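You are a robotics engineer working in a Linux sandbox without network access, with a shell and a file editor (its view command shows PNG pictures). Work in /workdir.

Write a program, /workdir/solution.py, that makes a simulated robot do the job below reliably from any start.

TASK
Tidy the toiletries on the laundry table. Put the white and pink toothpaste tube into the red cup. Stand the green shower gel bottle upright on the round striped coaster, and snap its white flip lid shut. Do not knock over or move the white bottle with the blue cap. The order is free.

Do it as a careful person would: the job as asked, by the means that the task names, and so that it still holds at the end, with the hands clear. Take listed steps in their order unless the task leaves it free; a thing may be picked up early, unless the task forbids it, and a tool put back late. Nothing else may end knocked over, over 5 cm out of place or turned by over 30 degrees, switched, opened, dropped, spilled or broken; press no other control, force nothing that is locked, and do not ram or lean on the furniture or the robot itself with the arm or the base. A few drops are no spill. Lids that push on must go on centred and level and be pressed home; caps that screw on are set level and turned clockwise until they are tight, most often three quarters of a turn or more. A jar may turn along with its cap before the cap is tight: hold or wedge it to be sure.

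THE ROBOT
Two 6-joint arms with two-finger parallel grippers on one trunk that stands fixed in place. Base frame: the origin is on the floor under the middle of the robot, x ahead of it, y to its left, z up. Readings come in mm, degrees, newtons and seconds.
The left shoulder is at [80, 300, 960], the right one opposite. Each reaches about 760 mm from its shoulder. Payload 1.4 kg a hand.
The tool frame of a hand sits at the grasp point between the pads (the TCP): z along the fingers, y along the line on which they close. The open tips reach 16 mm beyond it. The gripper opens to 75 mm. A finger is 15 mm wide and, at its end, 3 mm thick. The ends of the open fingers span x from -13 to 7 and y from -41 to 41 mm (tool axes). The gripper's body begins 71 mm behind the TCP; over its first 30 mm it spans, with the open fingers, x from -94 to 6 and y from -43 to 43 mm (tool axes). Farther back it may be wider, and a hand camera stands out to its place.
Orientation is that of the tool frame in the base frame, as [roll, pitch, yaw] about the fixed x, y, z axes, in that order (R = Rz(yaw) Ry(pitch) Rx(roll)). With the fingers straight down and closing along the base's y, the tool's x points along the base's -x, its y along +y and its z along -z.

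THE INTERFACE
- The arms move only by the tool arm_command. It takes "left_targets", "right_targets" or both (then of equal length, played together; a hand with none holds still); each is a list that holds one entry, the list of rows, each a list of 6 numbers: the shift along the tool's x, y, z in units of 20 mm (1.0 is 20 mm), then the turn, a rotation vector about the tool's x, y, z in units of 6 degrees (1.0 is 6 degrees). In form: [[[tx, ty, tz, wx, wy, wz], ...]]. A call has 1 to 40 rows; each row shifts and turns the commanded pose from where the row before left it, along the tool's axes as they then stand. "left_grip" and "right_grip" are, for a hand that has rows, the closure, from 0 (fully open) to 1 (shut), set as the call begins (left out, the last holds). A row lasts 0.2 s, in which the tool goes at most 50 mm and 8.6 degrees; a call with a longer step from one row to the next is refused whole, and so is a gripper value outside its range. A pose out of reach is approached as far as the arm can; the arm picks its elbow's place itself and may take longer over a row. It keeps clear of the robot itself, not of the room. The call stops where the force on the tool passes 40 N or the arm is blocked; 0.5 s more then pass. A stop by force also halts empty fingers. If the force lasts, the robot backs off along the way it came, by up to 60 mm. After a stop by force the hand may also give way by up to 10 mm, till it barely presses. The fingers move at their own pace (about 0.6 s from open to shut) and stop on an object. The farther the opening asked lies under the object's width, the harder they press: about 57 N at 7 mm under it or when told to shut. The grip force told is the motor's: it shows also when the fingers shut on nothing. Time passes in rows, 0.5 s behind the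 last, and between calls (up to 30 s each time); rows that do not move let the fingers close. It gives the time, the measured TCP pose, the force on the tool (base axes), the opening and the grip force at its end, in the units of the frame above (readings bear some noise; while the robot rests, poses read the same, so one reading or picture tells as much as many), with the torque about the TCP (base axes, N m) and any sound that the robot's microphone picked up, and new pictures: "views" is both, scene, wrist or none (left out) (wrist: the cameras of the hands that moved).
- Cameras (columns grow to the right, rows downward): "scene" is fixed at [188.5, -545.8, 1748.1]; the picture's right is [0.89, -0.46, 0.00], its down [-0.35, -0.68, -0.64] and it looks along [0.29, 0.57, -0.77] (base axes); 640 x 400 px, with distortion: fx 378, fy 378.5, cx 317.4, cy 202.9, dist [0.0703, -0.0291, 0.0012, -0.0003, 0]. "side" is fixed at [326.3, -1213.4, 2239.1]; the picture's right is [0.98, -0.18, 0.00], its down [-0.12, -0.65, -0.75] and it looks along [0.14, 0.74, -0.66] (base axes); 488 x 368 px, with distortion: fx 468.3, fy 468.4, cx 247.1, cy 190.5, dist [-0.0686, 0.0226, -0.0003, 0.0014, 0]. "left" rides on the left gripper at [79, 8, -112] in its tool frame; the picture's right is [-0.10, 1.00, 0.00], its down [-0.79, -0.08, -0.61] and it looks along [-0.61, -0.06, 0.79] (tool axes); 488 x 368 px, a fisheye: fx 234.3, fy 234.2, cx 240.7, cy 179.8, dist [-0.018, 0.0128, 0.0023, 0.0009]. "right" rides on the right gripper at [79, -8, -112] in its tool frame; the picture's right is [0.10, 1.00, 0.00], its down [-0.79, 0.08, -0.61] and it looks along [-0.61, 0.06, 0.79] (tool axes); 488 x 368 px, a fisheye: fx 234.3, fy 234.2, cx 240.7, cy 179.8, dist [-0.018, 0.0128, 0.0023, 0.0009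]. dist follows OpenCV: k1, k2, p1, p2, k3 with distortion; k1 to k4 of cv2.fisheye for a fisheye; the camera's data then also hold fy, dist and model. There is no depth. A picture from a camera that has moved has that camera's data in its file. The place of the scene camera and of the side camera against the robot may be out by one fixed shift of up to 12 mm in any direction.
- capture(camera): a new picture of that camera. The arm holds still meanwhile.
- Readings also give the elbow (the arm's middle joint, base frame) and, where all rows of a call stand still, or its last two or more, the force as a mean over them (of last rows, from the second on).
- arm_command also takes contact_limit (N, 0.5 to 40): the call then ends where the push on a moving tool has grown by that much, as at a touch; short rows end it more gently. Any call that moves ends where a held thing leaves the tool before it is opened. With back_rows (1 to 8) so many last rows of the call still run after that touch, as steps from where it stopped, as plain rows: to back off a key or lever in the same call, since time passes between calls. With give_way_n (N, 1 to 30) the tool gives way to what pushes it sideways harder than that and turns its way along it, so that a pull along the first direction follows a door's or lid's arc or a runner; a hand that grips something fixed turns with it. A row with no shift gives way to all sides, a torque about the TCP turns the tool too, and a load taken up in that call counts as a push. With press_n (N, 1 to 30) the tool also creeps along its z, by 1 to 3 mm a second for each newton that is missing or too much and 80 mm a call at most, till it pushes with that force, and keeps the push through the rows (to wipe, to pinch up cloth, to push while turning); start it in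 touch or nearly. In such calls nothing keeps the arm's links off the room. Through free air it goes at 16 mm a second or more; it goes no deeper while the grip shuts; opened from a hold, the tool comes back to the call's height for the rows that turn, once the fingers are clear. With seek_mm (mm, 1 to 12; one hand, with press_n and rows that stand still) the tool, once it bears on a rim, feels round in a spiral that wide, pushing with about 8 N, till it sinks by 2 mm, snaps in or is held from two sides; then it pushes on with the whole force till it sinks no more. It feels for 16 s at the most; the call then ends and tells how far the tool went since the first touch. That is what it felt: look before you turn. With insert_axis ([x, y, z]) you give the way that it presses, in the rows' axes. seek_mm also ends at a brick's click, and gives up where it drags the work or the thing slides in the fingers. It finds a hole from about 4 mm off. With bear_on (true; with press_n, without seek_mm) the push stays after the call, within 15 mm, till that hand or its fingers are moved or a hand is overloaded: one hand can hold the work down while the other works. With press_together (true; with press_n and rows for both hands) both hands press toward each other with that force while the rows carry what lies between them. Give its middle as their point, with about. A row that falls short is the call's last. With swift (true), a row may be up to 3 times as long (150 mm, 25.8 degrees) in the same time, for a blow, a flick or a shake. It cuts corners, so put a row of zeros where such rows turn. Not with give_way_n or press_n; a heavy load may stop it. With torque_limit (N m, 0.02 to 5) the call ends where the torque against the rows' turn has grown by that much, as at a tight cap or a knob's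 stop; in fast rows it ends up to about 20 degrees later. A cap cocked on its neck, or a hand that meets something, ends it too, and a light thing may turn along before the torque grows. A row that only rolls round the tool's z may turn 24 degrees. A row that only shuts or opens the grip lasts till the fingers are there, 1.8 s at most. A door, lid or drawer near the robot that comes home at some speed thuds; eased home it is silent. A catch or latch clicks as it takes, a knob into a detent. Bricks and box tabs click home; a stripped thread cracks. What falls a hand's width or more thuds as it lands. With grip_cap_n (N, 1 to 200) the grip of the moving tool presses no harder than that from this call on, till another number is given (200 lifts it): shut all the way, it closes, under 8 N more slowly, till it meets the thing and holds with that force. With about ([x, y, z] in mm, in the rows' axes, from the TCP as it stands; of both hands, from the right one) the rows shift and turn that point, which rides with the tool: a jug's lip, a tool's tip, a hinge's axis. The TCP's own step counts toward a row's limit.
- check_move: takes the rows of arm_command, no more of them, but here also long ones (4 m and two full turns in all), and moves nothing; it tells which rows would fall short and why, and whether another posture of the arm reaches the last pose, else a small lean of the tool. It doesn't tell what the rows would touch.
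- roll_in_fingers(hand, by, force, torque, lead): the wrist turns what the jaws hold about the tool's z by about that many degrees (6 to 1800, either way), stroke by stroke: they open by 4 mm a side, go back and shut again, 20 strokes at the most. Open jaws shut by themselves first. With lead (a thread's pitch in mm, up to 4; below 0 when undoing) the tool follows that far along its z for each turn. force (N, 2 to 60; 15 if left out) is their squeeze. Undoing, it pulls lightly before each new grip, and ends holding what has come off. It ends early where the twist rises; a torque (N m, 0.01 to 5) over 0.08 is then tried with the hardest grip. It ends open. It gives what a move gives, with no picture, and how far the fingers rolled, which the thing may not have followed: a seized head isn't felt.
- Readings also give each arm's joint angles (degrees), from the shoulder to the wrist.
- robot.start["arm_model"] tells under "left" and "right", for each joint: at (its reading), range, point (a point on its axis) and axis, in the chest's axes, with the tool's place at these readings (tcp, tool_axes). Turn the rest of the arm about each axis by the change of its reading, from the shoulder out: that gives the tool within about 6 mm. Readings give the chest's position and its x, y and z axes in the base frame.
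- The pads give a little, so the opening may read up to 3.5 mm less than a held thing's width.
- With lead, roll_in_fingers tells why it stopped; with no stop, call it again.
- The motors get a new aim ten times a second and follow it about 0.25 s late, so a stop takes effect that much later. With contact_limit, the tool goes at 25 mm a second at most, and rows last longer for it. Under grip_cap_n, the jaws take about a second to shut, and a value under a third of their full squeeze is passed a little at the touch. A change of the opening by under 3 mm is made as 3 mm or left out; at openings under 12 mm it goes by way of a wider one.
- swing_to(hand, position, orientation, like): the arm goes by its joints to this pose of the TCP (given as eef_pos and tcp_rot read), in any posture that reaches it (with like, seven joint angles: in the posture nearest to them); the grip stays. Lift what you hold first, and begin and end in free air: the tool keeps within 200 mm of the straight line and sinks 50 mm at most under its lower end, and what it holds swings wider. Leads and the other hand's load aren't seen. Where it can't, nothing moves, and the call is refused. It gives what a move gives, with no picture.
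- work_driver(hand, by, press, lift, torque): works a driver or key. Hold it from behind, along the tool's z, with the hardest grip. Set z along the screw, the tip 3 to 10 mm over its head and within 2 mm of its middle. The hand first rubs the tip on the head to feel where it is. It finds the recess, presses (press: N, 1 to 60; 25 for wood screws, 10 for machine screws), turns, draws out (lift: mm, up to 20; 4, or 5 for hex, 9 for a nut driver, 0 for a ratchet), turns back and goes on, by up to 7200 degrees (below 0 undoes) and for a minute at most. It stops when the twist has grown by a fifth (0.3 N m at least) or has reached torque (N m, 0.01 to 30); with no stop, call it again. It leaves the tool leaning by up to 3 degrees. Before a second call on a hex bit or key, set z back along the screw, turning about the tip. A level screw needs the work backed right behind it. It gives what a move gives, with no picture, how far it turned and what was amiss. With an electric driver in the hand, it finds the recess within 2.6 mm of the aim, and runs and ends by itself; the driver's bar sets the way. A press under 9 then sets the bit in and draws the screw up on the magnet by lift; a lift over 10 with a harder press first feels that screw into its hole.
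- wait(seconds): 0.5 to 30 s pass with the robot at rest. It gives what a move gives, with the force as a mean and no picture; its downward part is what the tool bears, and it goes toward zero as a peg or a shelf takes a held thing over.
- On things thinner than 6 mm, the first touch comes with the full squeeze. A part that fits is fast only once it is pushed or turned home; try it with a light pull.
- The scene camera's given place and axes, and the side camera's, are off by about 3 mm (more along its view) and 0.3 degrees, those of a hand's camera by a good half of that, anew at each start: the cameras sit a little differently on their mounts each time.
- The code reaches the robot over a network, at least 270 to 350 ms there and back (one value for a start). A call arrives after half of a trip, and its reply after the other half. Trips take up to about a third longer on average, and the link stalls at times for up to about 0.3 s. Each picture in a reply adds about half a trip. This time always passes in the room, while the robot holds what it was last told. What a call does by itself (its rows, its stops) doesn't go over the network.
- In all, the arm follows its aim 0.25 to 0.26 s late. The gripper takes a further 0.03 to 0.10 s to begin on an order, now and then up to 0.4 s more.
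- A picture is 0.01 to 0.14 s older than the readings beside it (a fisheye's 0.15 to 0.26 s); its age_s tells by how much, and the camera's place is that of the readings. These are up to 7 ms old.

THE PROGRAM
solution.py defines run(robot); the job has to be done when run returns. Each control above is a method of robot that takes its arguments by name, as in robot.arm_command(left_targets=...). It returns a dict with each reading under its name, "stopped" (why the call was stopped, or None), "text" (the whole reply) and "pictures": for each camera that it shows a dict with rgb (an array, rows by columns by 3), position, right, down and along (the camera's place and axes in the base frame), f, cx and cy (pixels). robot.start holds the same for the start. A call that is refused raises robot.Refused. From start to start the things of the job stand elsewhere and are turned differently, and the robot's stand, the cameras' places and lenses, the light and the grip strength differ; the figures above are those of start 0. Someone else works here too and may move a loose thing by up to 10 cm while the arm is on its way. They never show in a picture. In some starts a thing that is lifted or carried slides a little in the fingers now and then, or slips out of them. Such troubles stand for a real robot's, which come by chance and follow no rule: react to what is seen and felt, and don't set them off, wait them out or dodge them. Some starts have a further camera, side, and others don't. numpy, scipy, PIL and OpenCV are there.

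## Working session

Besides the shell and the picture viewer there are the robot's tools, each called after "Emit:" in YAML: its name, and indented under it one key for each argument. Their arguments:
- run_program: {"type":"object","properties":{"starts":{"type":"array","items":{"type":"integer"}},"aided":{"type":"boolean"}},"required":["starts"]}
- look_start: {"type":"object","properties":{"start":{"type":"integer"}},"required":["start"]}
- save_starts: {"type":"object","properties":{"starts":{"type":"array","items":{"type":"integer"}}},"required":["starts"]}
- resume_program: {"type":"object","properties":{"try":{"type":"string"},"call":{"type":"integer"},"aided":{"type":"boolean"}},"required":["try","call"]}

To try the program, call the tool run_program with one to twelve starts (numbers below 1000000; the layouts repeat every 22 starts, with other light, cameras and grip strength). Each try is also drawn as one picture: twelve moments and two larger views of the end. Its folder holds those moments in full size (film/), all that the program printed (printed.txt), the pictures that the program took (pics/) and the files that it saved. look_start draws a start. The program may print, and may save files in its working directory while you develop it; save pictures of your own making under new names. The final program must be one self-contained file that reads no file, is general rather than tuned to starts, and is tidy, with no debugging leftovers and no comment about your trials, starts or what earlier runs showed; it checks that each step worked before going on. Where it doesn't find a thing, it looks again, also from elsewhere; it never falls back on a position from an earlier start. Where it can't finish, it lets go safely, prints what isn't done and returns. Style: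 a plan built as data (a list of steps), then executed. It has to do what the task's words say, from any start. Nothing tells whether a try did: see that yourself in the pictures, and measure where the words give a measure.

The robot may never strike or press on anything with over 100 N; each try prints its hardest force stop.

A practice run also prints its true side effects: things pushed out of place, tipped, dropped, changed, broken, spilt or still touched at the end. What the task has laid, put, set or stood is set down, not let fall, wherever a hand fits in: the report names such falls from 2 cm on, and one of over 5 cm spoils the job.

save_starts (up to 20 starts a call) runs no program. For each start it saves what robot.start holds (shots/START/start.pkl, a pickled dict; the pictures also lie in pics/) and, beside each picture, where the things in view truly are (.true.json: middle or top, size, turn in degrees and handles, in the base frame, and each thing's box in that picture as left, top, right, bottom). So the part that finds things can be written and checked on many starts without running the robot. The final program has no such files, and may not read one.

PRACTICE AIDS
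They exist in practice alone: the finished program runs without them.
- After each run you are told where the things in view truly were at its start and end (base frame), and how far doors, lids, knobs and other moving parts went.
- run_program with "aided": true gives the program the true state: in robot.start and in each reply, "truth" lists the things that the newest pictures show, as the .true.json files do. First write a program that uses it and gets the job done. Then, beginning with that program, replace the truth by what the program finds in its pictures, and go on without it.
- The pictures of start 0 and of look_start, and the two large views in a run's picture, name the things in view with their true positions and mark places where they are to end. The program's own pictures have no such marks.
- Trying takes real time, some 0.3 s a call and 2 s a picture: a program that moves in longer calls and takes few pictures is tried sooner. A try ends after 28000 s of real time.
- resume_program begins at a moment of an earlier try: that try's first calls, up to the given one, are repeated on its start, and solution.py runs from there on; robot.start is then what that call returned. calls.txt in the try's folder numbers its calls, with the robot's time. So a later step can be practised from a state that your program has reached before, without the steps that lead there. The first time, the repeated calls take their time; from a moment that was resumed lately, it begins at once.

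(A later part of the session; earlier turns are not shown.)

```bash
cd /workdir && cat src/1_base.py src/2_things.py src/3_view.py
```

```text
"""Tidy the toiletries: shut the gel bottle's lid, stand it on the coaster, put the tube in the cup.

The things are found by fitting their known shapes to the edges in all pictures at once; the
same fit tells how far the cameras and the arms' joints are off. Units: mm, degrees, newtons.
A pose is a 4 x 4 matrix in the base frame.
"""
import itertools
from collections import Counter, namedtuple
from contextlib import suppress

import cv2
import numpy as np
from scipy.sparse.csgraph import dijkstra
from scipy.spatial.distance import cdist
from scipy.spatial.transform import Rotation

TABLE = 900.0                                   # height of the table top
UP = np.array([0.0, 0.0, 1.0])
RAD = np.pi / 180


class Trouble(Exception):
    """An attempt at a step didn't work; the step may be tried anew."""


# ---------------------------------------------------------------- geometry

def unit(v):
    return v / (np.linalg.norm(v, axis=-1, keepdims=True) + 1e-12)


def ramp(v, zero, one):
    return np.clip((v - zero) / (one - zero), 0, 1)


def turn(axes, degrees):
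    return Rotation.from_euler(axes, degrees, degrees=True).as_matrix()


def pose(place=(0, 0, 0), axes=np.eye(3)):
    """A pose, or a stack of them."""
    place, axes = np.asarray(place, float), np.asarray(axes, float)
    T = np.zeros(np.broadcast_shapes(place.shape[:-1], axes.shape[:-2]) + (4, 4))
    T[..., :3, :3], T[..., :3, 3], T[..., 3, 3] = axes, place, 1
    return T


def inverse(T):
    back = np.swapaxes(T[..., :3, :3], -1, -2)
    return pose(-(back @ T[..., :3, 3:])[..., 0], back)


def apply(T, points):
    return np.asarray(points, float) @ T[:3, :3].T + T[:3, 3]


def placed(poses, points):
    """The same points in each of a stack of poses."""
    return points @ np.swapaxes(poses[..., :3, :3], -1, -2) + poses[..., None, :3, 3]


def shifted(T, by):
    return pose(T[..., :3, 3] + by, T[..., :3, :3])


def backed(T, by):
    """T drawn back along its own z."""
    return shifted(T, -by * T[..., :3, 2])


def nudged(T, step):
    """T shifted by step[:3] and turned about its own origin by step[3:] (radians)."""
    return pose(T[..., :3, 3] + step[:3], Rotation.from_rotvec(step[3:]).as_matrix() @ T[..., :3, :3])


def difference(T, origin):
    """The step that nudges origin into T."""
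    return np.r_[T[:3, 3] - origin[:3, 3],
                 Rotation.from_matrix(T[:3, :3] @ origin[:3, :3].T).as_rotvec()]


def effort(poses, others):
    """A length that stands for the shift and the turn between poses."""
    cosine = ((poses[..., :3, :3] * others[..., :3, :3]).sum((-1, -2)) - 1) / 2
    return np.hypot(np.linalg.norm(poses[..., :3, 3] - others[..., :3, 3], axis=-1),
                    150 * np.arccos(np.clip(cosine, -1, 1)))


def between(start, end, stride, swing):
    """Evenly spaced poses after start, up to and with end."""
    step = difference(end, start)
    count = int(max(np.linalg.norm(step[:3]) / stride, np.linalg.norm(step[3:]) / RAD / swing)) + 1
    part = np.arange(1, count + 1)[:, None] / count
    return pose(start[:3, 3] + part * step[:3],
                Rotation.from_rotvec(part * step[3:]).as_matrix() @ start[:3, :3])


def pointing(heading, dip):
    """Tool axes: fingers toward the heading, dipped below level, closing sideways."""
    a, d = np.broadcast_arrays(np.radians(heading), np.radians(dip))
    z = np.stack([np.cos(a) * np.cos(d), np.sin(a) * np.cos(d), -np.sin(d)], -1)
    y = np.stack([-np.sin(a), np.cos(a), 0 * a], -1)
    return np.stack([np.cross(y, z), y, z], -1)


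def grid(*ranges):
    """All combinations of these values, as one flat array for each."""
    return [values.ravel() for values in np.meshgrid(*ranges, indexing="ij")]


def bearing(v):
    return np.degrees(np.arctan2(v[..., 1], v[..., 0]))


def spread(*sigmas):
    """Variances from three lengths and three angles."""
    return (np.array(sigmas, float) * [1, 1, 1, RAD, RAD, RAD]) ** 2


# ---------------------------------------------------------------- the things

WHITE, GREEN, RED, GLAZE, PINK, BLUE, DARK, MOTLEY, STRIPED = range(9)


class Shape:
    """A body lofted through rings (height, half width, half depth), with painted patches.

    A patch is (colour, from height, to height, from angle, to angle). MOTLEY and STRIPED faces
    show no edge that can be relied on.
    """

    def __init__(self, rings, colour, patches=(), power=2.0):
        self.rings, self.power = np.array(rings, float), power
        self.low, self.high, self.radius = rings[0][0], rings[-1][0], self.rings[:, 1:].max()
        marks = np.unique(np.r_[self.rings[:, 0], [z for p in patches for z in p[1:3]]])
        levels = [np.linspace(a, b, int((b - a) / 5) + 1, endpoint=False)
                  for a, b in zip(marks, marks[1:])]
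        levels = np.concatenate([[self.low], *levels, [self.high, self.high]])
        angles = np.unique(np.r_[np.arange(0, 360, 7.5), [a % 360 for p in patches for a in p[3:]]])
        wide, deep = self.half(levels)
        wide[[0, -1]] = deep[[0, -1]] = 0
        c, s = np.cos(angles * RAD), np.sin(angles * RAD)
        r = (abs(c) ** power + abs(s) ** power) ** (-1 / power)
        here = np.stack([np.outer(wide, r * c), np.outer(deep, r * s), np.outer(levels, 1 + 0 * r)], -1)
        onward = np.roll(here, -1, 1)

        area = np.cross(onward[1:] - here[:-1], here[1:] - onward[:-1]).reshape(-1, 3) / 2
        self.area, self.normal = np.linalg.norm(area, axis=1), unit(area)
        self.centre = ((here[1:] + here[:-1] + onward[1:] + onward[:-1]) / 4).reshape(-1, 3)
        self.colour = np.full(len(area), colour)
        around = np.tile(angles + np.diff(np.r_[angles, 360]) / 2, len(levels) - 1)
        for paint, z0, z1, a0, a1 in patches:
            within = (z0 <= self.centre[:, 2]) & (self.centre[:, 2] <= z1)
            self.colour[within & ((around - a0) % 360 < a1 - a0)] = paint

        faces = np.arange(len(area)).reshape(len(levels) - 1, -1)
        self.sides = (np.r_[faces[1:-1].ravel(), faces[:-1].ravel()],
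                      np.r_[np.roll(faces, 1, 1)[1:-1].ravel(), faces[1:].ravel()])
        tails = np.concatenate([here[1:-2], here[1:-1]]).reshape(-1, 3)
        heads = np.concatenate([here[2:-1], onward[1:-1]]).reshape(-1, 3)
        self.middle, self.edge = (tails + heads) / 2, heads - tails
        self.skin = here[np.linspace(1, len(levels) - 2, len(levels) // 5 + 2).astype(int), ::6].reshape(-1, 3)

    def half(self, z):
        return (np.interp(z, self.rings[:, 0], self.rings[:, 1]),
                np.interp(z, self.rings[:, 0], self.rings[:, 2]))

    def outline(self, eye):
        """The edges that show from the eye: points, outward normals, inner colours, lengths."""
        ray = unit(eye - self.middle)
        n1, n2 = (self.normal[side] for side in self.sides)
        c1, c2 = (self.colour[side] for side in self.sides)
        d1, d2 = (n1 * ray).sum(1), (n2 * ray).sum(1)
        rim = (d1 > 0) != (d2 > 0)
        border = (np.minimum(d1, d2) > 0.3) & ((c1 == WHITE) != (c2 == WHITE))
        first = np.where(rim, d1 > 0, c1 != WHITE)
        colour = np.where(first, c1, c2)
        k = np.flatnonzero((rim | border) & (colour < MOTLEY))
        across = np.cross(self.edge[k], ray[k])
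        onward = self.centre[self.sides[1][k]] - self.centre[self.sides[0][k]]
        sign = np.sign((across * onward).sum(1)) * np.where(first[k], 1, -1)
        out = np.where(rim[k, None], abs(d2[k, None]) * n1[k] + abs(d1[k, None]) * n2[k],
                       across * sign[:, None])
        return self.middle[k], unit(out), colour[k], np.linalg.norm(across, axis=1)

    def hides(self, eye, points):
        """Which of the points lie behind or in this body, seen from the eye."""
        ray = eye - points + 1e-6
        flat = (ray[:, :2] ** 2).sum(1)
        nearest, half = -(points[:, :2] * ray[:, :2]).sum(1) / flat, self.radius / np.sqrt(flat)
        ends = np.sort((np.array([[self.low], [self.high]]) - points[:, 2]) / ray[:, 2], axis=0)
        enter = np.maximum(np.maximum(nearest - half, ends[0]), 0)
        leave = np.minimum(np.minimum(nearest + half, ends[1]), 1)
        hidden = leave > enter
        along = np.linspace(enter[hidden], leave[hidden], 15, axis=1)
        p = points[hidden, None] + along[..., None] * ray[hidden, None]
        wide, deep = self.half(p[..., 2])
        hidden[hidden] = ((abs(p[..., 0]) / (wide + 0.5)) ** self.power
                          + (abs(p[..., 1]) / np.maximum(deep + 0.5, 3)) ** self.power < 1).any(1)
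        return hidden

    def distance(self, points):
        x, y, z = np.moveaxis(points, -1, 0)
        wide, deep = self.half(z)
        side = np.hypot(np.maximum(abs(x) - wide + deep, 0), y) - deep
        end = np.maximum(self.low - z, z - self.high)
        return np.where((side > 0) & (end > 0), np.hypot(side, end), np.maximum(side, end))


SHAPES = {
    "gel": Shape([(0, 29.5, 17.5), (4, 33, 19.8), (21, 33.2, 21), (35, 33.4, 21.3), (50, 32.2, 20.7),
                  (65, 29.8, 19.2), (80, 31.2, 20.2), (95, 33.2, 20.5), (110, 33.5, 20.3),
                  (122, 32.6, 19.8), (131, 28.3, 17.2), (140, 23.7, 16.4), (148, 19.2, 16.4),
                  (155, 15.8, 15.6), (163, 14.4, 14)],
                 GREEN, [(WHITE, 21, 95, 35, 145), (WHITE, 17, 105.5, 212, 328)], power=2.6),
    "collar": Shape([(161, 19.3, 19.3), (174.8, 19.3, 19.3)], WHITE),
    "lid": Shape([(175, 19, 19), (184.4, 19, 19)], WHITE),
    "tube": Shape([(0, 17.2, 17.2), (22, 17, 17), (38, 17.8, 17.8), (55, 18.6, 17.5), (70, 19.7, 16),
                   (85, 21.6, 13.3), (100, 23.3, 9.9), (120, 25.6, 4.5), (140, 27.4, 1.2),
                   (165, 27.9, 0.9)],
                  WHITE, [(PINK, 22, 38, 0, 360), (PINK, 160.7, 165, 0, 360),
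                          (PINK, 38, 63, 196, 344), (MOTLEY, 63, 82, 196, 344),
                          (PINK, 38, 63, 78, 101), (MOTLEY, 63, 82, 78, 101)]),
    "cup": Shape([(0, 29, 29), (12, 32.8, 32.8), (25, 38.2, 38.2), (40, 39.4, 39.4),
                  (60, 39.8, 39.8), (89.5, 42.3, 42.3)], GLAZE, [(RED, 84, 89.5, 0, 360)]),
    "coaster": Shape([(0, 57.2, 57.2), (7.9, 57.2, 57.2), (8, 44, 44), (8.1, 26, 26)],
                     DARK, [(STRIPED, 8, 8.1, 0, 360)]),
    "cleaner": Shape([(0, 38, 38), (150, 38, 38), (180, 20, 20), (193, 17, 17)], MOTLEY),
    "cap": Shape([(191.7, 19.4, 19.4), (213.6, 19.4, 19.4)], BLUE),
}
COASTER_TOP, CUP_RIM = 8.0, 89.5
HINGE = np.array([0, 19.5, 177.0])              # of the flip lid; its axis is the bottle's x


def circle(radius, height, colour, weight, count=8):
    return [(radius * np.cos(a), radius * np.sin(a), height, colour, weight / count)
            for a in np.arange(count) * 2 * np.pi / count]


# For each thing: its parts; clues (x, y, z, colour, weight) for finding it in a picture; the
# turns to try when it stands; and, if it can fall over, the height and slope of its lying axis.
KINDS = {
    "cup": dict(parts=["cup"], turns=[0],
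                clues=circle(22, 25, RED, 0.5, 4) + circle(30, 75, RED, 0.5, 4)
                + circle(75, 45, RED, -1)),
    "cleaner": dict(parts=["cleaner", "cap"], turns=[0],
                    clues=circle(8, 203, BLUE, 0.8, 4) + circle(50, 203, BLUE, -0.8, 4)
                    + [(0, 0, 150, WHITE, 0.2)]),
    "bottle": dict(parts=["gel", "collar", "lid"], turns=range(0, 360, 45), lying=(21, 0),
                   weight=2.5, middle=75, squeeze=45, lying_grips=[(170, 0), (95, 20)],
                   clues=[(0, 0, z, GREEN, 0.25) for z in (2, 114, 130, 145)]
                   + [(0, 0, z, GREEN, -0.5) for z in (-45, 200)]),
    "coaster": dict(parts=["coaster"], turns=[0],
                    clues=circle(15, 8, STRIPED, 0.3, 4) + circle(38, 8, STRIPED, 0.7, 12)
                    + circle(80, 0, STRIPED, -1, 12)),
    "tube": dict(parts=["tube"], turns=range(0, 360, 45), lying=(18, 6),
                 weight=1.0, middle=55, squeeze=14, lying_grips=[(104, 0), (92, 4), (45, 8)],
                 clues=circle(15, 30, PINK, 1.0, 6) + [(0, 0, 163, PINK, 0.5)]
                 + [(0, 0, z, WHITE, 0.1) for z in (105, 135)]
                 + [(0, 0, z, PINK, -0.4) for z in (-30, 110, 195)]
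                 + circle(38, 30, PINK, -1.6)),
}


class Thing:
    def __init__(self, name):
        self.name, self.kind = name, KINDS[name]
        self.pose = None                        # of the middle of its foot, z along its axis
        self.lid = None                         # the lid's angle, once it has been seen
        self.seen = 0                           # the last look's verdict on that pose

    @property
    def place(self):
        return self.pose[:3, 3]

    @property
    def lean(self):
        return np.degrees(np.arccos(np.clip(self.pose[2, 2], -1, 1)))

    @property
    def lies(self):
        return self.lean > 40

    def parts(self):
        for part in self.kind["parts"]:
            if part != "lid":
                yield SHAPES[part], self.pose
            elif self.lid is not None:
                yield SHAPES[part], self.pose @ pose(HINGE, turn("x", -self.lid)) @ pose(-HINGE)

    def skin(self):
        """Points spread over its surface, in its own frame."""
        return np.concatenate([apply(inverse(self.pose) @ T, shape.skin) for shape, T in self.parts()])

    def distance(self, points):
        return np.min([shape.distance(apply(inverse(T), points)) for shape, T in self.parts()], 0)

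    def postures(self):
        """The ways in which it can rest on the table, at x = y = 0, in groups that look alike."""
        yield [pose(TABLE * UP, turn("z", yaw)) for yaw in self.kind["turns"]]
        if "lying" in self.kind:
            height, slope = self.kind["lying"]
            for yaw in range(0, 360, 20):
                yield [pose((TABLE + height) * UP, turn("zxz", [roll, 90 + slope, yaw]))
                       for roll in (0, 180)]


# ---------------------------------------------------------------- pictures

TELLING = (GREEN, RED, GLAZE, PINK, BLUE, STRIPED)      # colours that tell a thing from its surroundings
# How much of an edge of each colour is usually found. The cup's glaze mirrors the table.
CRISPNESS = {WHITE: 0.45, GREEN: 0.65, RED: 0.9, GLAZE: 0.28, PINK: 0.47, BLUE: 0.9, DARK: 0.62}


def told_pose(picture):
    axes = np.column_stack([picture[k] for k in ("right", "down", "along")])
    return pose(picture["position"], Rotation.from_matrix(axes).as_matrix())


class View:
    """One picture, sorted into colours, with its camera's pose and the arms that may be in its way."""

    def __init__(self, picture, camera, arms):
        self.lens, self.pose = picture, camera
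        self.balls, self.radii = map(np.concatenate, zip(*(arm.balls(arm.pose, arm.opening) for arm in arms)))
        self.balls, self.radii = self.balls[self.radii > 20], self.radii[self.radii > 20]

        rgb = np.asarray(picture["rgb"], np.float32)
        some = rgb[::3, ::3].reshape(-1, 3)
        light = some.mean(1)
        pale = (np.ptp(some, axis=1) < 0.35 * some.max(1)) & (light >= np.percentile(light, 55))
        white = np.median(some[pale], 0) if pale.any() else np.float32(180)
        self.rgb = cv2.GaussianBlur(rgb / white, (0, 0), 0.6)
        top = self.rgb.max(-1)
        r, g, b = np.moveaxis(self.rgb, -1, 0) / (top + 0.06)
        vivid = np.ptp(self.rgb, axis=-1) / (top + 0.06)
        green, blue = ramp(g - np.maximum(r, b), 0.15, 0.35), ramp(b - np.maximum(r, g), 0.15, 0.35)
        red = ramp(r - g, 0.35, 0.5) * ramp(b - g, 0.08, 0.02)
        self.colours = {
            WHITE: ramp(top, 0.3, 0.42) * ramp(vivid, 0.25, 0.12),
            GREEN: green,
            RED: red,
            GLAZE: red,
            PINK: ramp(r - g, 0.08, 0.2) * ramp(r - g, 0.62, 0.52)
            * ramp((b - g + 0.02) / (abs(r - g) + 0.05), -0.1, 0.2),
            BLUE: blue,
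            DARK: ramp(top, 0.55, 0.35) * (1 - np.maximum(green, blue)),
            STRIPED: np.maximum(self.stripes(2.5), self.stripes(6)),
        }
        self.blurred = {colour: cv2.blur(share, (3, 3)) for colour, share in self.colours.items()}
        self.blurred[PINK] = cv2.dilate(self.colours[PINK], np.ones((3, 3), np.uint8))
        hands = ramp(top, 0.33, 0.25) * ramp(vivid, 0.45, 0.3)
        cabinet = ramp(g - b, 0.17, 0.22) * ramp(r - g, 0.1, 0.15) * ramp(r - g, 0.5, 0.42)
        self.blind = np.maximum(hands, cv2.morphologyEx(cabinet, cv2.MORPH_OPEN, np.ones((9, 9), np.uint8)))

    def stripes(self, blur):
        """Where the picture is full of contrast and, on the whole, of a warm brown."""
        mean = cv2.GaussianBlur(self.rgb, (0, 0), blur)
        top = mean.max(-1) + 0.06
        r, g, b = np.moveaxis(mean, -1, 0) / top
        contrast = cv2.GaussianBlur(np.linalg.norm(self.rgb - mean, axis=-1), (0, 0), blur) / top
        return (ramp(abs(r - g - 0.21), 0.14, 0.08) * ramp(abs(g - b - 0.17), 0.13, 0.07)
                * ramp(contrast, 0.08, 0.13))

    @property
    def eye(self):
        return self.pose[:3, 3]

    def pixels(self, points):
        x, y, z = np.moveaxis((points - self.eye) @ self.pose[:3, :3], -1, 0)
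        k = self.lens["dist"]
        if self.lens["model"] == "fisheye":
            r = np.hypot(x, y) + 1e-9
            angle = np.arctan2(r, z)
            gain = angle * np.polyval([k[3], k[2], k[1], k[0], 1], angle ** 2) / r
            u, v, outside = x * gain, y * gain, angle > 1.1
        else:
            x, y = x / np.maximum(z, 1), y / np.maximum(z, 1)
            r2 = x * x + y * y
            gain = np.polyval([k[4], k[1], k[0], 1], r2)
            u = x * gain + 2 * k[2] * x * y + k[3] * (r2 + 2 * x * x)
            v = y * gain + 2 * k[3] * x * y + k[2] * (r2 + 2 * y * y)
            outside = r2 > 1.6
        uv = np.stack([self.lens["f"] * u + self.lens["cx"], self.lens["fy"] * v + self.lens["cy"]], -1)
        return np.where(outside[..., None], -99, uv).astype(np.float32)

    @staticmethod
    def read(image, pixels, outside=0):
        return cv2.remap(image, pixels[..., 0], pixels[..., 1], cv2.INTER_LINEAR, borderValue=outside)

    def pixel_size(self, points):
        return np.linalg.norm(points - self.eye, axis=-1) / self.lens["f"]

    def shows(self, points, things=(), own=None):
        """Which of the points lie in the picture, hidden neither by the things nor by an arm."""
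        uv = self.pixels(points)
        free = ((uv > 1) & (uv < np.array(self.rgb.shape[1::-1]) - 2)).all(1)
        ray = points - self.eye
        along = np.clip((self.balls - self.eye) @ ray.T / (ray ** 2).sum(1), 0, 1)
        miss = np.linalg.norm(self.eye + along[..., None] * ray - self.balls[:, None], axis=-1)
        free &= (miss > self.radii[:, None]).all(0)
        for shape, T in (part for thing in things for part in thing.parts()):
            if shape is not own and free.any():
                back = inverse(T)
                free[free] = ~shape.hides(apply(back, self.eye), apply(back, points[free]))
        return free

    def edges(self, thing, things, reach, only=None):
        """Looks for the thing's edges within reach pixels of where its pose puts them.

        Gives the points, their outward normals, and for each: by how many pixels the picture's
        edge lies farther out, how sure that is, its length in pixels as far as it shows, and how
        sure such an edge usually is.
        """
        found = []
        for shape, T in thing.parts():
            if only in (None, shape):
                points, out, colour, length = shape.outline(apply(inverse(T), self.eye))
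                points, out = apply(T, points), out @ T[:3, :3].T
                keep = (colour != WHITE) | (reach <= 4)
                keep[keep] = self.shows(points[keep], things, shape)
                found.append((points[keep], out[keep], colour[keep], length[keep]))
        points, out, colour, length = map(np.concatenate, zip(*found))
        if not len(points):
            return points, out, length, length, length, length
        size = self.pixel_size(points)
        ladder = np.arange(-reach - 2, reach + 2.1, 0.5)
        uv = self.pixels(points[:, None] + ladder[:, None] * (out * size[:, None])[:, None])
        rgb, blind = self.read(self.rgb, uv), self.read(self.blind, uv, 1)
        own, usual = np.zeros_like(blind), np.zeros(len(points))
        for c in np.unique(colour):
            own[colour == c], usual[colour == c] = self.read(self.colours[c], uv[colour == c]), CRISPNESS[c]

        white = (colour == WHITE)[:, None]
        step = np.linalg.norm(rgb[:, 5:-3] - rgb[:, 3:-5], axis=-1)
        sure = (np.maximum(own[:, 1:-7], own[:, 2:-6])
                * np.where(white, 1, 1 - np.minimum(own[:, 7:-1], own[:, 8:]))
                * (1 - np.maximum(blind[:, 7:-1], blind[:, 8:]))
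                * np.where(white, 0.6 * ramp(step, 0.012, 0.07), ramp(step, 0.03, 0.12)))
        sure = sure[:, 1:-1] * (step[:, 1:-1] >= step[:, :-2]) * (step[:, 1:-1] > step[:, 2:])
        ladder, n = ladder[5:-5], np.arange(len(points))
        best = np.argmax(sure * np.sqrt(step[:, 1:-1]) / (1 + (1.5 * ladder / reach) ** 2), 1)
        a, b, c = (step[n, best + i] for i in range(3))
        off = ladder[best] + 0.25 * np.clip((a - c) / np.minimum(a - 2 * b + c, -1e-9), -1, 1)
        shown = 1 - blind[:, blind.shape[1] // 2 + 3]
        return points, out, off, sure[n, best], length / size * shown, usual

    def match(self, thing, things, only=None):
        """Pixels of the thing's outline that the picture bears out, and how many it should."""
        points, _, off, sure, length, usual = self.edges(thing, things, 3, only)
        slack = np.hypot(0.8, 1.0 / self.pixel_size(points))
        return np.array([length @ (sure * np.exp(-0.5 * (off / slack) ** 2)), length @ usual])

    def colour_match(self, thing, things):
        """Pixels of the thing's coloured faces that have their colour, and all that should show."""
        sums = np.zeros(2)
        for shape, T in thing.parts():
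            facing = (shape.normal * unit(apply(inverse(T), self.eye) - shape.centre)).sum(1)
            k = np.flatnonzero((facing > 0.3) & np.isin(shape.colour, TELLING))[::3]
            k = k[self.shows(apply(T, shape.centre[k]), things, shape)]
            if len(k):
                points = apply(T, shape.centre[k])
                uv = self.pixels(points)[None]
                area = 3 * shape.area[k] * facing[k] / self.pixel_size(points) ** 2
                area = area * (1 - self.read(self.blind, uv, 1)[0])
                sums += area @ self.read(self.colours[shape.colour[k[0]]], uv)[0], area.sum()
        return sums


def edge_equations(view, thing, things, reach):
    """What the view says about the thing: normal equations over the steps of both poses."""
    points, out, off, sure, length, _ = view.edges(thing, things, reach)
    size = view.pixel_size(points)
    weight = (sure * np.minimum(length, 6) / 12 / (0.5 ** 2 + (0.5 / size) ** 2)
              / (1 + (off / (0.3 * reach)) ** 2) * min(1, (4 / reach) ** 2))
    slope = np.c_[out, np.cross(points - thing.place, out),
                  -out, -np.cross(points - view.eye, out)] / size[:, None]
    return slope.T @ (slope * weight[:, None]), slope.T @ (weight * off)
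```

```bash
cd /workdir && cat src/4_arm.py src/5_world.py
```

```text
# ---------------------------------------------------------------- the arms

BASES = {"left": np.array([60.0, 300, 960]), "right": np.array([60.0, -300, 960])}
SHOULDER, UPPER_ARM, FOREARM, WRIST_LINK = 20.0, 264.0, 252.2, 74.0
ELBOW_BEND = 13.76 * RAD                        # the elbow's reading when the arm is straight
WRIST_TO_TCP = np.array([44.0, 0, 166.4])
JOINT_RANGES = np.array([[-100, -88, 21.5, -87.5, -87.5, -117], [100, 118, 175, 87.5, 87.5, 117]]) * RAD
ROOM_WORTH = np.array([1, 1, 0.6, 1, 1, 1])     # near the stretch, the elbow's degrees add little reach
STIFFNESS = np.array([80, 80, 80, 10, 10, 10]) * 1000.0         # of the joints, N mm a radian
MOST_WIND_UP = 16 * RAD                         # beyond this a joint counts as blocked
LINK_RADIUS = 40.0
FRICTION = 0.3 * RAD                            # a joint stops about this short of its command
FULLY_OPEN = 75.0
FINGERTIP = np.array([6.0, 0, 16])              # the lowest edge of the shut fingers
FINGER_FLANK = np.array([7.0, 0, 2])            # a point on their flat underside
OPEN_TIPS = np.array([(x, y, 16.0) for x in (-13, 7) for y in (-41, 41)])

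# Balls (x, y, z, radius) that cover a finger (y counted from its pad) and the rest of the hand.
FINGER_BALLS = np.array([(-3, 2, 9, 9), (-6, 6, -8, 11), (-7, 11, -28, 13), (-28, 9, -28, 12),
                         (-8, 16, -52, 15), (-35, 16, -52, 15), (-60, 15, -55, 15), (-82, 15, -58, 14)])
HAND_BALLS = np.array([(x, y, -88, 22) for x in (-14, -44, -74) for y in (-23, 23)]
                      + [(-44, 0, z, 34) for z in (-125, -165, -205)]
                      + [(20, 0, -125, 12), (50, 0, -125, 12), (87, 0, -124, 23)])


def joint_angles(side, T):
    """Joint angles (radians) for poses of the tool; out of reach, the arm is straight."""
    wrist = T[..., :3, 3] - T[..., :3, :3] @ WRIST_TO_TCP - BASES[side]
    x, z = T[..., :3, 0], T[..., :3, 2]
    ahead = unit(wrist * [1, 1, 0])
    sideways = np.arcsin(np.clip((z * np.cross(UP, ahead)).sum(-1), -1, 1))
    pitch = (np.arctan2((z * ahead).sum(-1), z[..., 2]) + np.pi / 3) % (2 * np.pi) - np.pi / 3
    out = (wrist * ahead).sum(-1) - SHOULDER - WRIST_LINK * np.sin(pitch)
    high = wrist[..., 2] - WRIST_LINK * np.cos(pitch)
    far = np.hypot(out, high)

    def corner(a, b, opposite):
        return np.arccos(np.clip((a * a + b * b - opposite ** 2) / (2 * a * b), -1, 1))

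    shoulder = np.arctan2(out, high) - corner(UPPER_ARM, far, FOREARM)
    elbow = np.pi - corner(UPPER_ARM, FOREARM, far) + ELBOW_BEND
    unrolled = ahead * np.cos(pitch)[..., None] - UP * np.sin(pitch)[..., None]
    roll = np.arctan2((x * np.cross(z, unrolled)).sum(-1), (x * unrolled).sum(-1))
    angles = [bearing(ahead) * RAD, shoulder, elbow, pitch - shoulder - elbow, sideways, roll]
    return np.stack(angles, -1)


def skeleton(side, angles):
    """For joint angles: a point on each joint's axis, the axes, and the tool's pose."""
    heading, shoulder, elbow, nod, sideways, roll = np.moveaxis(angles, -1, 0)[..., None]
    ahead = np.concatenate([np.cos(heading), np.sin(heading), 0 * heading], -1)
    across = np.cross(UP, ahead)

    def along(pitch):
        return ahead * np.sin(pitch) + UP * np.cos(pitch)

    pitch = shoulder + elbow + nod
    points = list(itertools.accumulate([
        BASES[side] + 0 * ahead, SHOULDER * ahead, UPPER_ARM * along(shoulder),
        FOREARM * along(shoulder + elbow - ELBOW_BEND), WRIST_LINK * along(pitch), 0 * ahead]))
    z = along(pitch) * np.cos(sideways) + across * np.sin(sideways)
    unrolled = along(pitch + np.pi / 2)
    x = unrolled * np.cos(roll) + np.cross(z, unrolled) * np.sin(roll)
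    axes = np.stack([x, np.cross(z, x), z], -1)
    return (np.stack(points, -2), np.stack([UP + 0 * z, across, across, across, -unrolled, z], -2),
            pose(points[-1] + axes @ WRIST_TO_TCP, axes))


def links(points):
    """Middles of balls along the upper arm and the forearm."""
    part = np.linspace(0, 1, 6)[:, None]
    return np.concatenate([points[..., i, None, :] * (1 - part) + points[..., i + 1, None, :] * part
                           for i in (1, 2)], -2)


def levers(side, T, point):
    """The torque on each joint for each newton that this point of the tool lifts."""
    points, axes, _ = skeleton(side, joint_angles(side, T))
    place = T[..., :3, :3] @ point + T[..., :3, 3]
    return np.cross(axes, place[..., None, :] - points)[..., 2]


class Arm:
    """One arm. Its poses are true ones: the readings with the estimated errors taken out."""

    def __init__(self, robot, side):
        self.robot, self.side, self.base = robot, side, BASES[side]
        self.home = pose(self.base + [200, 0, 170], pointing(-self.base[1] / 15, 50))
        self.errors = np.zeros(9)               # offsets of the six joints, then a fixed shift
        self.rest = np.zeros(6)                 # what these left unexplained at the last look
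        self.held, self.grip = None, None       # the thing in the hand and its pose in the tool
        self.lift = 0.0                         # upward force that the command is set to exert
        self.clicked = False                    # whether a click has been heard
        self.take(robot.start)
        self.command = self.reading             # the pose that the arm was last told to take
        self.mount = inverse(self.reading) @ told_pose(robot.start["pictures"][side])

    def take(self, reply):
        self.reply = reply
        self.reading = pose(reply[self.side + "_eef_pos"], turn("xyz", reply[self.side + "_tcp_rot"]))
        self.opening = reply[self.side + "_opening"]
        self.clicked |= "click" in str(reply.get("heard"))

    def model(self):
        angles = joint_angles(self.side, self.reading) + self.errors[:6]
        points, axes, tool = skeleton(self.side, angles)
        return points + self.errors[6:], axes, shifted(tool, self.errors[6:])

    def first_doubt(self):
        """Covariance of the errors: the wrist is degrees off, yet the tool's first place is good."""
        points, axes, tool = self.model()
        mix = np.diag(np.r_[np.array([0.6, 0.6, 0.7, 2.6, 2.2, 2.6]) * RAD, 2.5, 2.5, 2.5])
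        mix[6:, :6] = -np.cross(axes, tool[:3, 3] - points).T @ mix[:6, :6]
        return mix @ mix.T

    @property
    def pose(self):
        return nudged(self.model()[2], self.rest)

    @property
    def weight(self):
        return self.held.kind["weight"] if self.held else 0.0

    def angles_for(self, T, lift=0.0):
        """The joint angles to ask for so that the tool truly comes to T, exerting this lift.

        The joints are springs: they have to be wound up by the torque that they are to give.
        """
        point = FINGERTIP if self.held is None else apply(self.grip, self.held.kind["middle"] * UP)
        T = shifted(nudged(T, -self.rest), -self.errors[6:])
        return (joint_angles(self.side, T) - self.errors[:6]
                + lift * levers(self.side, T, point) / STIFFNESS)

    def leeway(self, T, lift=0.0):
        """For poses of the tool: the least room that is left in any joint, in degrees."""
        angles = self.angles_for(T, lift)
        room = np.minimum(angles - JOINT_RANGES[0], JOINT_RANGES[1] - angles) / RAD
        return (room * ROOM_WORTH).min(-1)

    def balls(self, T, opening):
        """Middles and radii of balls that cover fingers, hand and arm, for poses of the tool."""
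        finger = FINGER_BALLS + [0, opening / 2, 0, 0]
        hand = np.concatenate([finger, finger * [1, -1, 1, 1], HAND_BALLS])
        points, axes, _ = skeleton(self.side, joint_angles(self.side, T))
        motor = points[..., 4:5, :] + 68 * axes[..., 4:5, :]
        middles = np.concatenate([placed(T, hand[:, :3]), motor, links(points)], -2)
        return middles, np.r_[hand[:, 3], np.full(middles.shape[-2] - len(hand), LINK_RADIUS)]

    def send(self, way, stride=25.0, lift=None, trim=None, **options):
        """Sends the tool through these poses, while the lift changes evenly to a new one.

        Gives the reason if the move ended early.
        """
        poses = [self.pose]
        for goal in way:
            poses += list(between(poses[-1], goal, stride, stride / 4))
        lift = self.weight if lift is None else lift
        poses += [poses[-1]] * (int(abs(lift - self.lift) / 2) + 2 - len(poses))
        lifts = np.linspace(self.lift, lift, len(poses))[:, None]
        angles = self.angles_for(np.array(poses), lifts)
        if trim is None:
            trim = np.clip(angles[-1] - angles[max(len(angles) - 3, 0)], -FRICTION, FRICTION)
        self.lift = lift
        return self.play(skeleton(self.side, np.clip(angles[1:] + trim, *JOINT_RANGES))[2], **options)

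    def play(self, aims, still=1, opening=None, **options):
        """Leads the command through these poses, in rows; gives the reason if that ended early."""
        poses = [self.command]
        for aim in aims:
            poses += list(between(poses[-1], aim, 45, 8))
        poses = np.array(poses + [poses[-1]] * still)
        steps = inverse(poses[:-1]) @ poses[1:]
        twists = Rotation.from_matrix(steps[:, :3, :3]).as_rotvec(degrees=True)
        rows = np.c_[steps[:, :3, 3] / 20, twists / 6].round(6).tolist()
        if opening is not None:
            options[self.side + "_grip"] = float(np.clip(1 - opening / FULLY_OPEN, 0, 1))
        for first in range(0, len(rows), 40):
            reply = self.robot.arm_command(**{self.side + "_targets": [rows[first:first + 40]]}, **options)
            self.take(reply)
            if reply["stopped"]:
                self.command, self.lift = self.reading, 0.0
                return reply["stopped"]
            if "out of reach" in reply["text"]:
                self.command = skeleton(self.side, self.angles_for(self.pose, self.lift))[2]
                return "a pose is out of reach"
        self.command = poses[-1]
        return None

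    def move(self, way, **options):
        stopped = self.send(way, **options)
        if stopped:
            raise Trouble(f"the {self.side} arm stopped: {stopped}")

    def settle(self, goal, within=2.0):
        """Takes out what friction has left between the tool, in free air, and its goal."""
        for _ in range(3):
            if effort(self.pose, goal) > within:
                lag = self.angles_for(goal) - self.angles_for(self.pose)
                told = joint_angles(self.side, self.command) - self.angles_for(goal, self.lift)
                self.move([goal], trim=np.clip(told + 0.8 * lag, -4 * FRICTION, 4 * FRICTION))

    def fingers(self, opening, **options):
        """Opens or shuts the fingers while the arm stands still."""
        self.play([], still=5, opening=opening, **options)


# ---------------------------------------------------------------- what is where

STANDS = spread(40, 40, 0.5, 0.3, 0.3, 40)      # how freely a thing that rests is first fitted
LOOSE = spread(25, 25, 6, 10, 10, 25)           # the same for one that lies or leans
SET_DOWN = spread(6, 6, 1, 0.7, 0.7, 8)
HELD = spread(6, 6, 8, 5, 5, 8)
WANDER = spread(1, 1, 0, 0, 0, 1.5)             # doubt added to a resting thing at each look
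ARM_REST = spread(1.6, 1.6, 1.6, 0.4, 0.4, 0.4)    # error of a hand that joint offsets don't explain
SEARCH_GRID = np.stack(np.meshgrid(np.arange(280, 1020, 6.0), np.arange(-640, 560, 6.0), [0.0]), -1)[:, :, 0]


class FixedCamera:
    def __init__(self, name, picture):
        self.name, self.pose, self.mount = name, told_pose(picture), pose()


class World:
    """A Kalman filter over the poses of the things and fixed cameras and the arms' joint offsets."""

    def __init__(self, robot):
        self.robot = robot
        self.arms = {side: Arm(robot, side) for side in BASES}
        self.things = {name: Thing(name) for name in KINDS}
        self.cameras = [FixedCamera(name, picture) for name, picture in robot.start["pictures"].items()
                        if name not in BASES]
        nodes = [*self.cameras, *self.arms.values(), *self.things.values()]
        sizes = [9 if isinstance(node, Arm) else 6 for node in nodes]
        self.slot = dict(zip(nodes, np.split(np.arange(sum(sizes)), np.cumsum(sizes))))
        self.doubt = np.eye(sum(sizes))
        self.moved = np.zeros(sum(sizes))       # how far the present look has shifted the estimates
        for camera in self.cameras:
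            self.forget(camera, spread(3.5, 3.5, 3.5, 0.35, 0.35, 0.35))
        for one, other in itertools.product(self.cameras, repeat=2):
            self.doubt[self.slot[one][:3], self.slot[other][:3]] += 6.0 ** 2
        for arm in self.arms.values():
            self.doubt[np.ix_(self.slot[arm], self.slot[arm])] = arm.first_doubt()
        self.views = {}

    def forget(self, node, variances):
        k = self.slot[node]
        self.doubt[k, :] = self.doubt[:, k] = self.moved[k] = 0
        self.doubt[k, k] = variances

    @property
    def known(self):
        return [thing for thing in self.things.values() if thing.pose is not None]

    def holder(self, thing):
        return next((arm for arm in self.arms.values() if arm.held is thing), None)

    def release(self, arm):
        """Notes that the hand no longer holds its thing, which then rests on what is under it."""
        thing, arm.held, cup = arm.held, None, self.things["cup"]
        thing.pose = arm.pose @ arm.grip
        if thing.lean > 10 or cup.pose is not None and np.hypot(*(thing.place - cup.place)[:2]) < 45:
            self.forget(thing, HELD)
        else:
            yaw = turn("z", bearing(thing.pose[:3, 0]))
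            thing.pose = self.supported(thing, pose([*thing.place[:2], TABLE], yaw))
            self.forget(thing, SET_DOWN)
        return thing

    def drop_denied(self):
        for thing in self.known:
            if thing.seen < 0:
                thing.pose = None

    def look(self, *arms, pictures=None):
        """Takes in new pictures from the fixed cameras and from the hands of these arms."""
        sources = {**{camera.name: camera for camera in self.cameras}, **{arm.side: arm for arm in arms}}
        pictures = pictures or {name: self.robot.capture(camera=name)["pictures"][name] for name in sources}
        for arm in arms:
            arm.reading = told_pose(pictures[arm.side]) @ inverse(arm.mount)
        self.views = {source: View(pictures[name], source.pose @ source.mount,
                                   [arm for arm in self.arms.values() if arm is not source])
                      for name, source in sources.items()}

        for thing in self.known:
            arm = self.holder(thing)
            if arm:
                thing.pose = arm.pose @ arm.grip
                self.forget(thing, HELD)
            else:
                self.doubt[self.slot[thing], self.slot[thing]] += WANDER
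        for arm in arms:
            if self.doubt[self.slot[arm][5], self.slot[arm][5]] > (2 * RAD) ** 2:
                self.align(arm)
        self.fuse((8, 6, 4, 3))
        for thing in [*self.things.values(), *(t for t in self.things.values() if t.pose is None)]:
            if (thing.pose is None or self.holder(thing) or self.verdict(thing) < 1) and self.search(thing):
                self.fuse((6, 4, 3))
        self.doubt, self.moved = self.fuse((3,)), 0 * self.moved
        for thing in self.known:
            thing.seen = self.verdict(thing)
            arm = self.holder(thing)
            if arm:
                arm.grip = inverse(arm.pose) @ thing.pose
        bottle = self.things["bottle"]
        if bottle.pose is not None and bottle.seen > 0 and bottle.lid != 0:
            self.read_lid(bottle)

    def match(self, thing, only=None):
        return sum(view.match(thing, self.known, only) for view in self.views.values())

    def merit(self, thing, only=None):
        """How much more speaks for the thing's pose than against it, in pixels of outline."""
        good, due = self.match(thing, only)
        return good - 0.45 * due

    def verdict(self, thing):
        """1 if the pictures bear out the thing's pose, -1 if they deny it, 0 if they leave it open."""
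        good, due = self.match(thing)
        right, area = sum(view.colour_match(thing, self.known) for view in self.views.values())
        if good > 0.5 * due + 8:
            return int(right > 0.45 * area - 5)
        return -1 if good < 0.25 * due - 8 or right < 0.2 * area - 10 else 0

    def fit(self, thing, start, freedom, reaches):
        """Fits the thing alone, from this pose; gives its merit there."""
        thing.pose = start
        for reach in reaches:
            H, g = np.diag(1 / freedom), -difference(thing.pose, start) / freedom
            for view in self.views.values():
                more_H, more_g = edge_equations(view, thing, self.known, reach)
                H, g = H + more_H[:6, :6], g + more_g[:6]
            thing.pose = nudged(thing.pose, np.linalg.solve(H, g))
        return self.merit(thing)

    def search(self, thing):
        """Searches for a better pose of the thing, near the old one first; tells whether it found one."""
        before, best = thing.pose, None
        least = -np.inf if before is None else self.merit(thing) + 18
        postures = [] if self.holder(thing) else list(thing.postures())
        for guesses in (list(self.near_guesses(thing)), self.table_guesses(thing, postures[:1], STANDS),
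                        self.table_guesses(thing, postures[1:], LOOSE)):
            for start, freedom in guesses:
                merit = self.fit(thing, start, freedom, (12, 8, 5, 4, 3))
                if before is not None:
                    merit -= np.linalg.norm(thing.place - before[:3, 3]) / 12
                if merit > least and self.verdict(thing) > 0:
                    least, best = merit, (thing.pose, freedom, self.match(thing))
            if best and best[2][0] > 0.75 * best[2][1] + 10:
                break
        thing.pose = best[0] if best else before
        if best:
            self.forget(thing, best[1])
        return bool(best)

    def near_guesses(self, thing):
        """Poses into which the thing may have slid or swung in the hand, or settled in the cup."""
        arm, cup = self.holder(thing), self.things["cup"]
        if arm:
            wide = range(-84, 85, 12) if self.verdict(thing) < 1 else ()
            for slide, swing in [*itertools.product((0, 12, 24, 36), (0, -12, 12)), *((0, a) for a in wide)]:
                yield shifted(arm.pose @ pose(axes=turn("y", swing)) @ arm.grip, -slide * UP), HELD
        elif thing.name == "tube" and thing.pose is not None and cup.pose is not None:
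            yaw = bearing(thing.pose[:3, 1]) - 90
            for toward, lean in [(0, 0), *((toward, 16) for toward in range(0, 360, 60))]:
                foot = turn("z", toward) @ [-lean / 2, 0, 5 + lean / 4]
                yield pose(cup.place + foot, turn("zyz", [yaw - toward, lean, toward])), HELD

    def table_guesses(self, thing, groups, freedom):
        """Poses from these groups, at the places where the thing's colours best fit the pictures."""
        peaks = []
        for group in groups:
            score = np.zeros(SEARCH_GRID.shape[:2], np.float32)
            for view in self.views.values():
                here = sum(weight * view.read(view.blurred[colour],
                                              view.pixels(SEARCH_GRID + apply(group[0], spot)))
                           for *spot, colour, weight in thing.kind["clues"])
                score = np.maximum(np.maximum(score, here), 0.7 * score + 0.3 * here)
            for _ in range(4 if len(groups) == 1 else 1):
                at = np.unravel_index(score.argmax(), score.shape)
                peaks.append((score[at], SEARCH_GRID[at], group))
                score[np.linalg.norm(SEARCH_GRID - SEARCH_GRID[at], axis=-1) < 45] = 0
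        peaks.sort(key=lambda peak: -peak[0])
        for value, place, group in peaks[:5]:
            if value > max(0.2, 0.5 * peaks[0][0]):
                yield from ((self.supported(thing, shifted(T, place)), freedom) for T in group)

    def supported(self, thing, T):
        """A pose on the table, raised if the coaster is under it."""
        coaster = self.things["coaster"]
        if thing is coaster or coaster.pose is None or np.hypot(*(T[:2, 3] - coaster.place[:2])) > 45:
            return T
        return shifted(T, COASTER_TOP * UP)

    def align(self, arm):
        """Roughly finds the joint offsets of an arm whose camera may still be degrees off."""
        view, freedom, tried = self.views[arm], spread(8, 8, 8, 4, 4, 4), []
        told = view.pose
        for x, y in ((0, 0), (4, 0), (-4, 0), (0, 4), (0, -4)):
            view.pose = told @ pose(axes=turn("xy", [x, y]))
            for reach in (24, 20, 14, 10, 6, 4, 3):
                H, g = np.diag(1 / freedom), -difference(view.pose, told) / freedom
                for thing in self.known:
                    more_H, more_g = edge_equations(view, thing, self.known, reach)
                    H, g = H + more_H[6:, 6:], g + more_g[6:]
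                view.pose = nudged(view.pose, np.linalg.solve(H, g))
            tried.append((sum(view.match(thing, self.known)[0] for thing in self.known), view.pose))
        view.pose = max(tried, key=lambda t: t[0])[1]

    def fuse(self, reaches):
        """Fits all poses and offsets to the views together; gives the doubt that is then left."""
        size = len(self.doubt)
        arms = [source for source in self.views if isinstance(source, Arm)]
        slot = {**self.slot, **{view: self.slot[source] for source, view in self.views.items()},
                **{self.views[arm]: size + 6 * i + np.arange(6) for i, arm in enumerate(arms)}}
        prior = np.linalg.inv(self.doubt)
        for reach in reaches:
            H, g = np.zeros((size + 6 * len(arms),) * 2), np.zeros(size + 6 * len(arms))
            H[:size, :size], g[:size] = prior, -prior @ self.moved
            for view, thing in itertools.product(self.views.values(), self.known):
                k = np.r_[slot[thing], slot[view]]
                more_H, more_g = edge_equations(view, thing, self.known, reach)
                H[np.ix_(k, k)] += more_H
                g[k] += more_g
            for arm in arms:
                view, (points, axes, tool) = self.views[arm], arm.model()
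                k = np.r_[slot[arm], slot[view]]
                slope = np.c_[np.r_[np.cross(axes, view.eye - points).T, axes.T], np.eye(6, 3), -np.eye(6)]
                H[np.ix_(k, k)] += slope.T @ (slope / ARM_REST[:, None])
                g[k] += slope.T @ (difference(view.pose, tool @ arm.mount) / ARM_REST)
            step = np.linalg.solve(H, g)
            self.moved += step[:size]
            for node in [*self.cameras, *self.known, *self.views.values()]:
                node.pose = nudged(node.pose, step[slot[node]])
            for arm in self.arms.values():
                arm.errors = arm.errors + step[slot[arm]]
        for arm in arms:
            arm.rest = difference(self.views[arm].pose @ inverse(arm.mount), arm.model()[2])
        return np.linalg.inv(H)[:size, :size]

    def read_lid(self, bottle):
        """Finds on which side the lid is hinged and how far it is open."""
        first, tried = bottle.pose, []
        for flip in (0, 180):
            bottle.pose = first @ pose(axes=turn("z", flip))
            labels = self.merit(bottle, SHAPES["gel"])
            for bottle.lid in range(5, 125, 5):
                tried.append((labels + self.merit(bottle, SHAPES["lid"]), bottle.pose, bottle.lid))
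        _, bottle.pose, bottle.lid = max(tried, key=lambda t: t[0])
```

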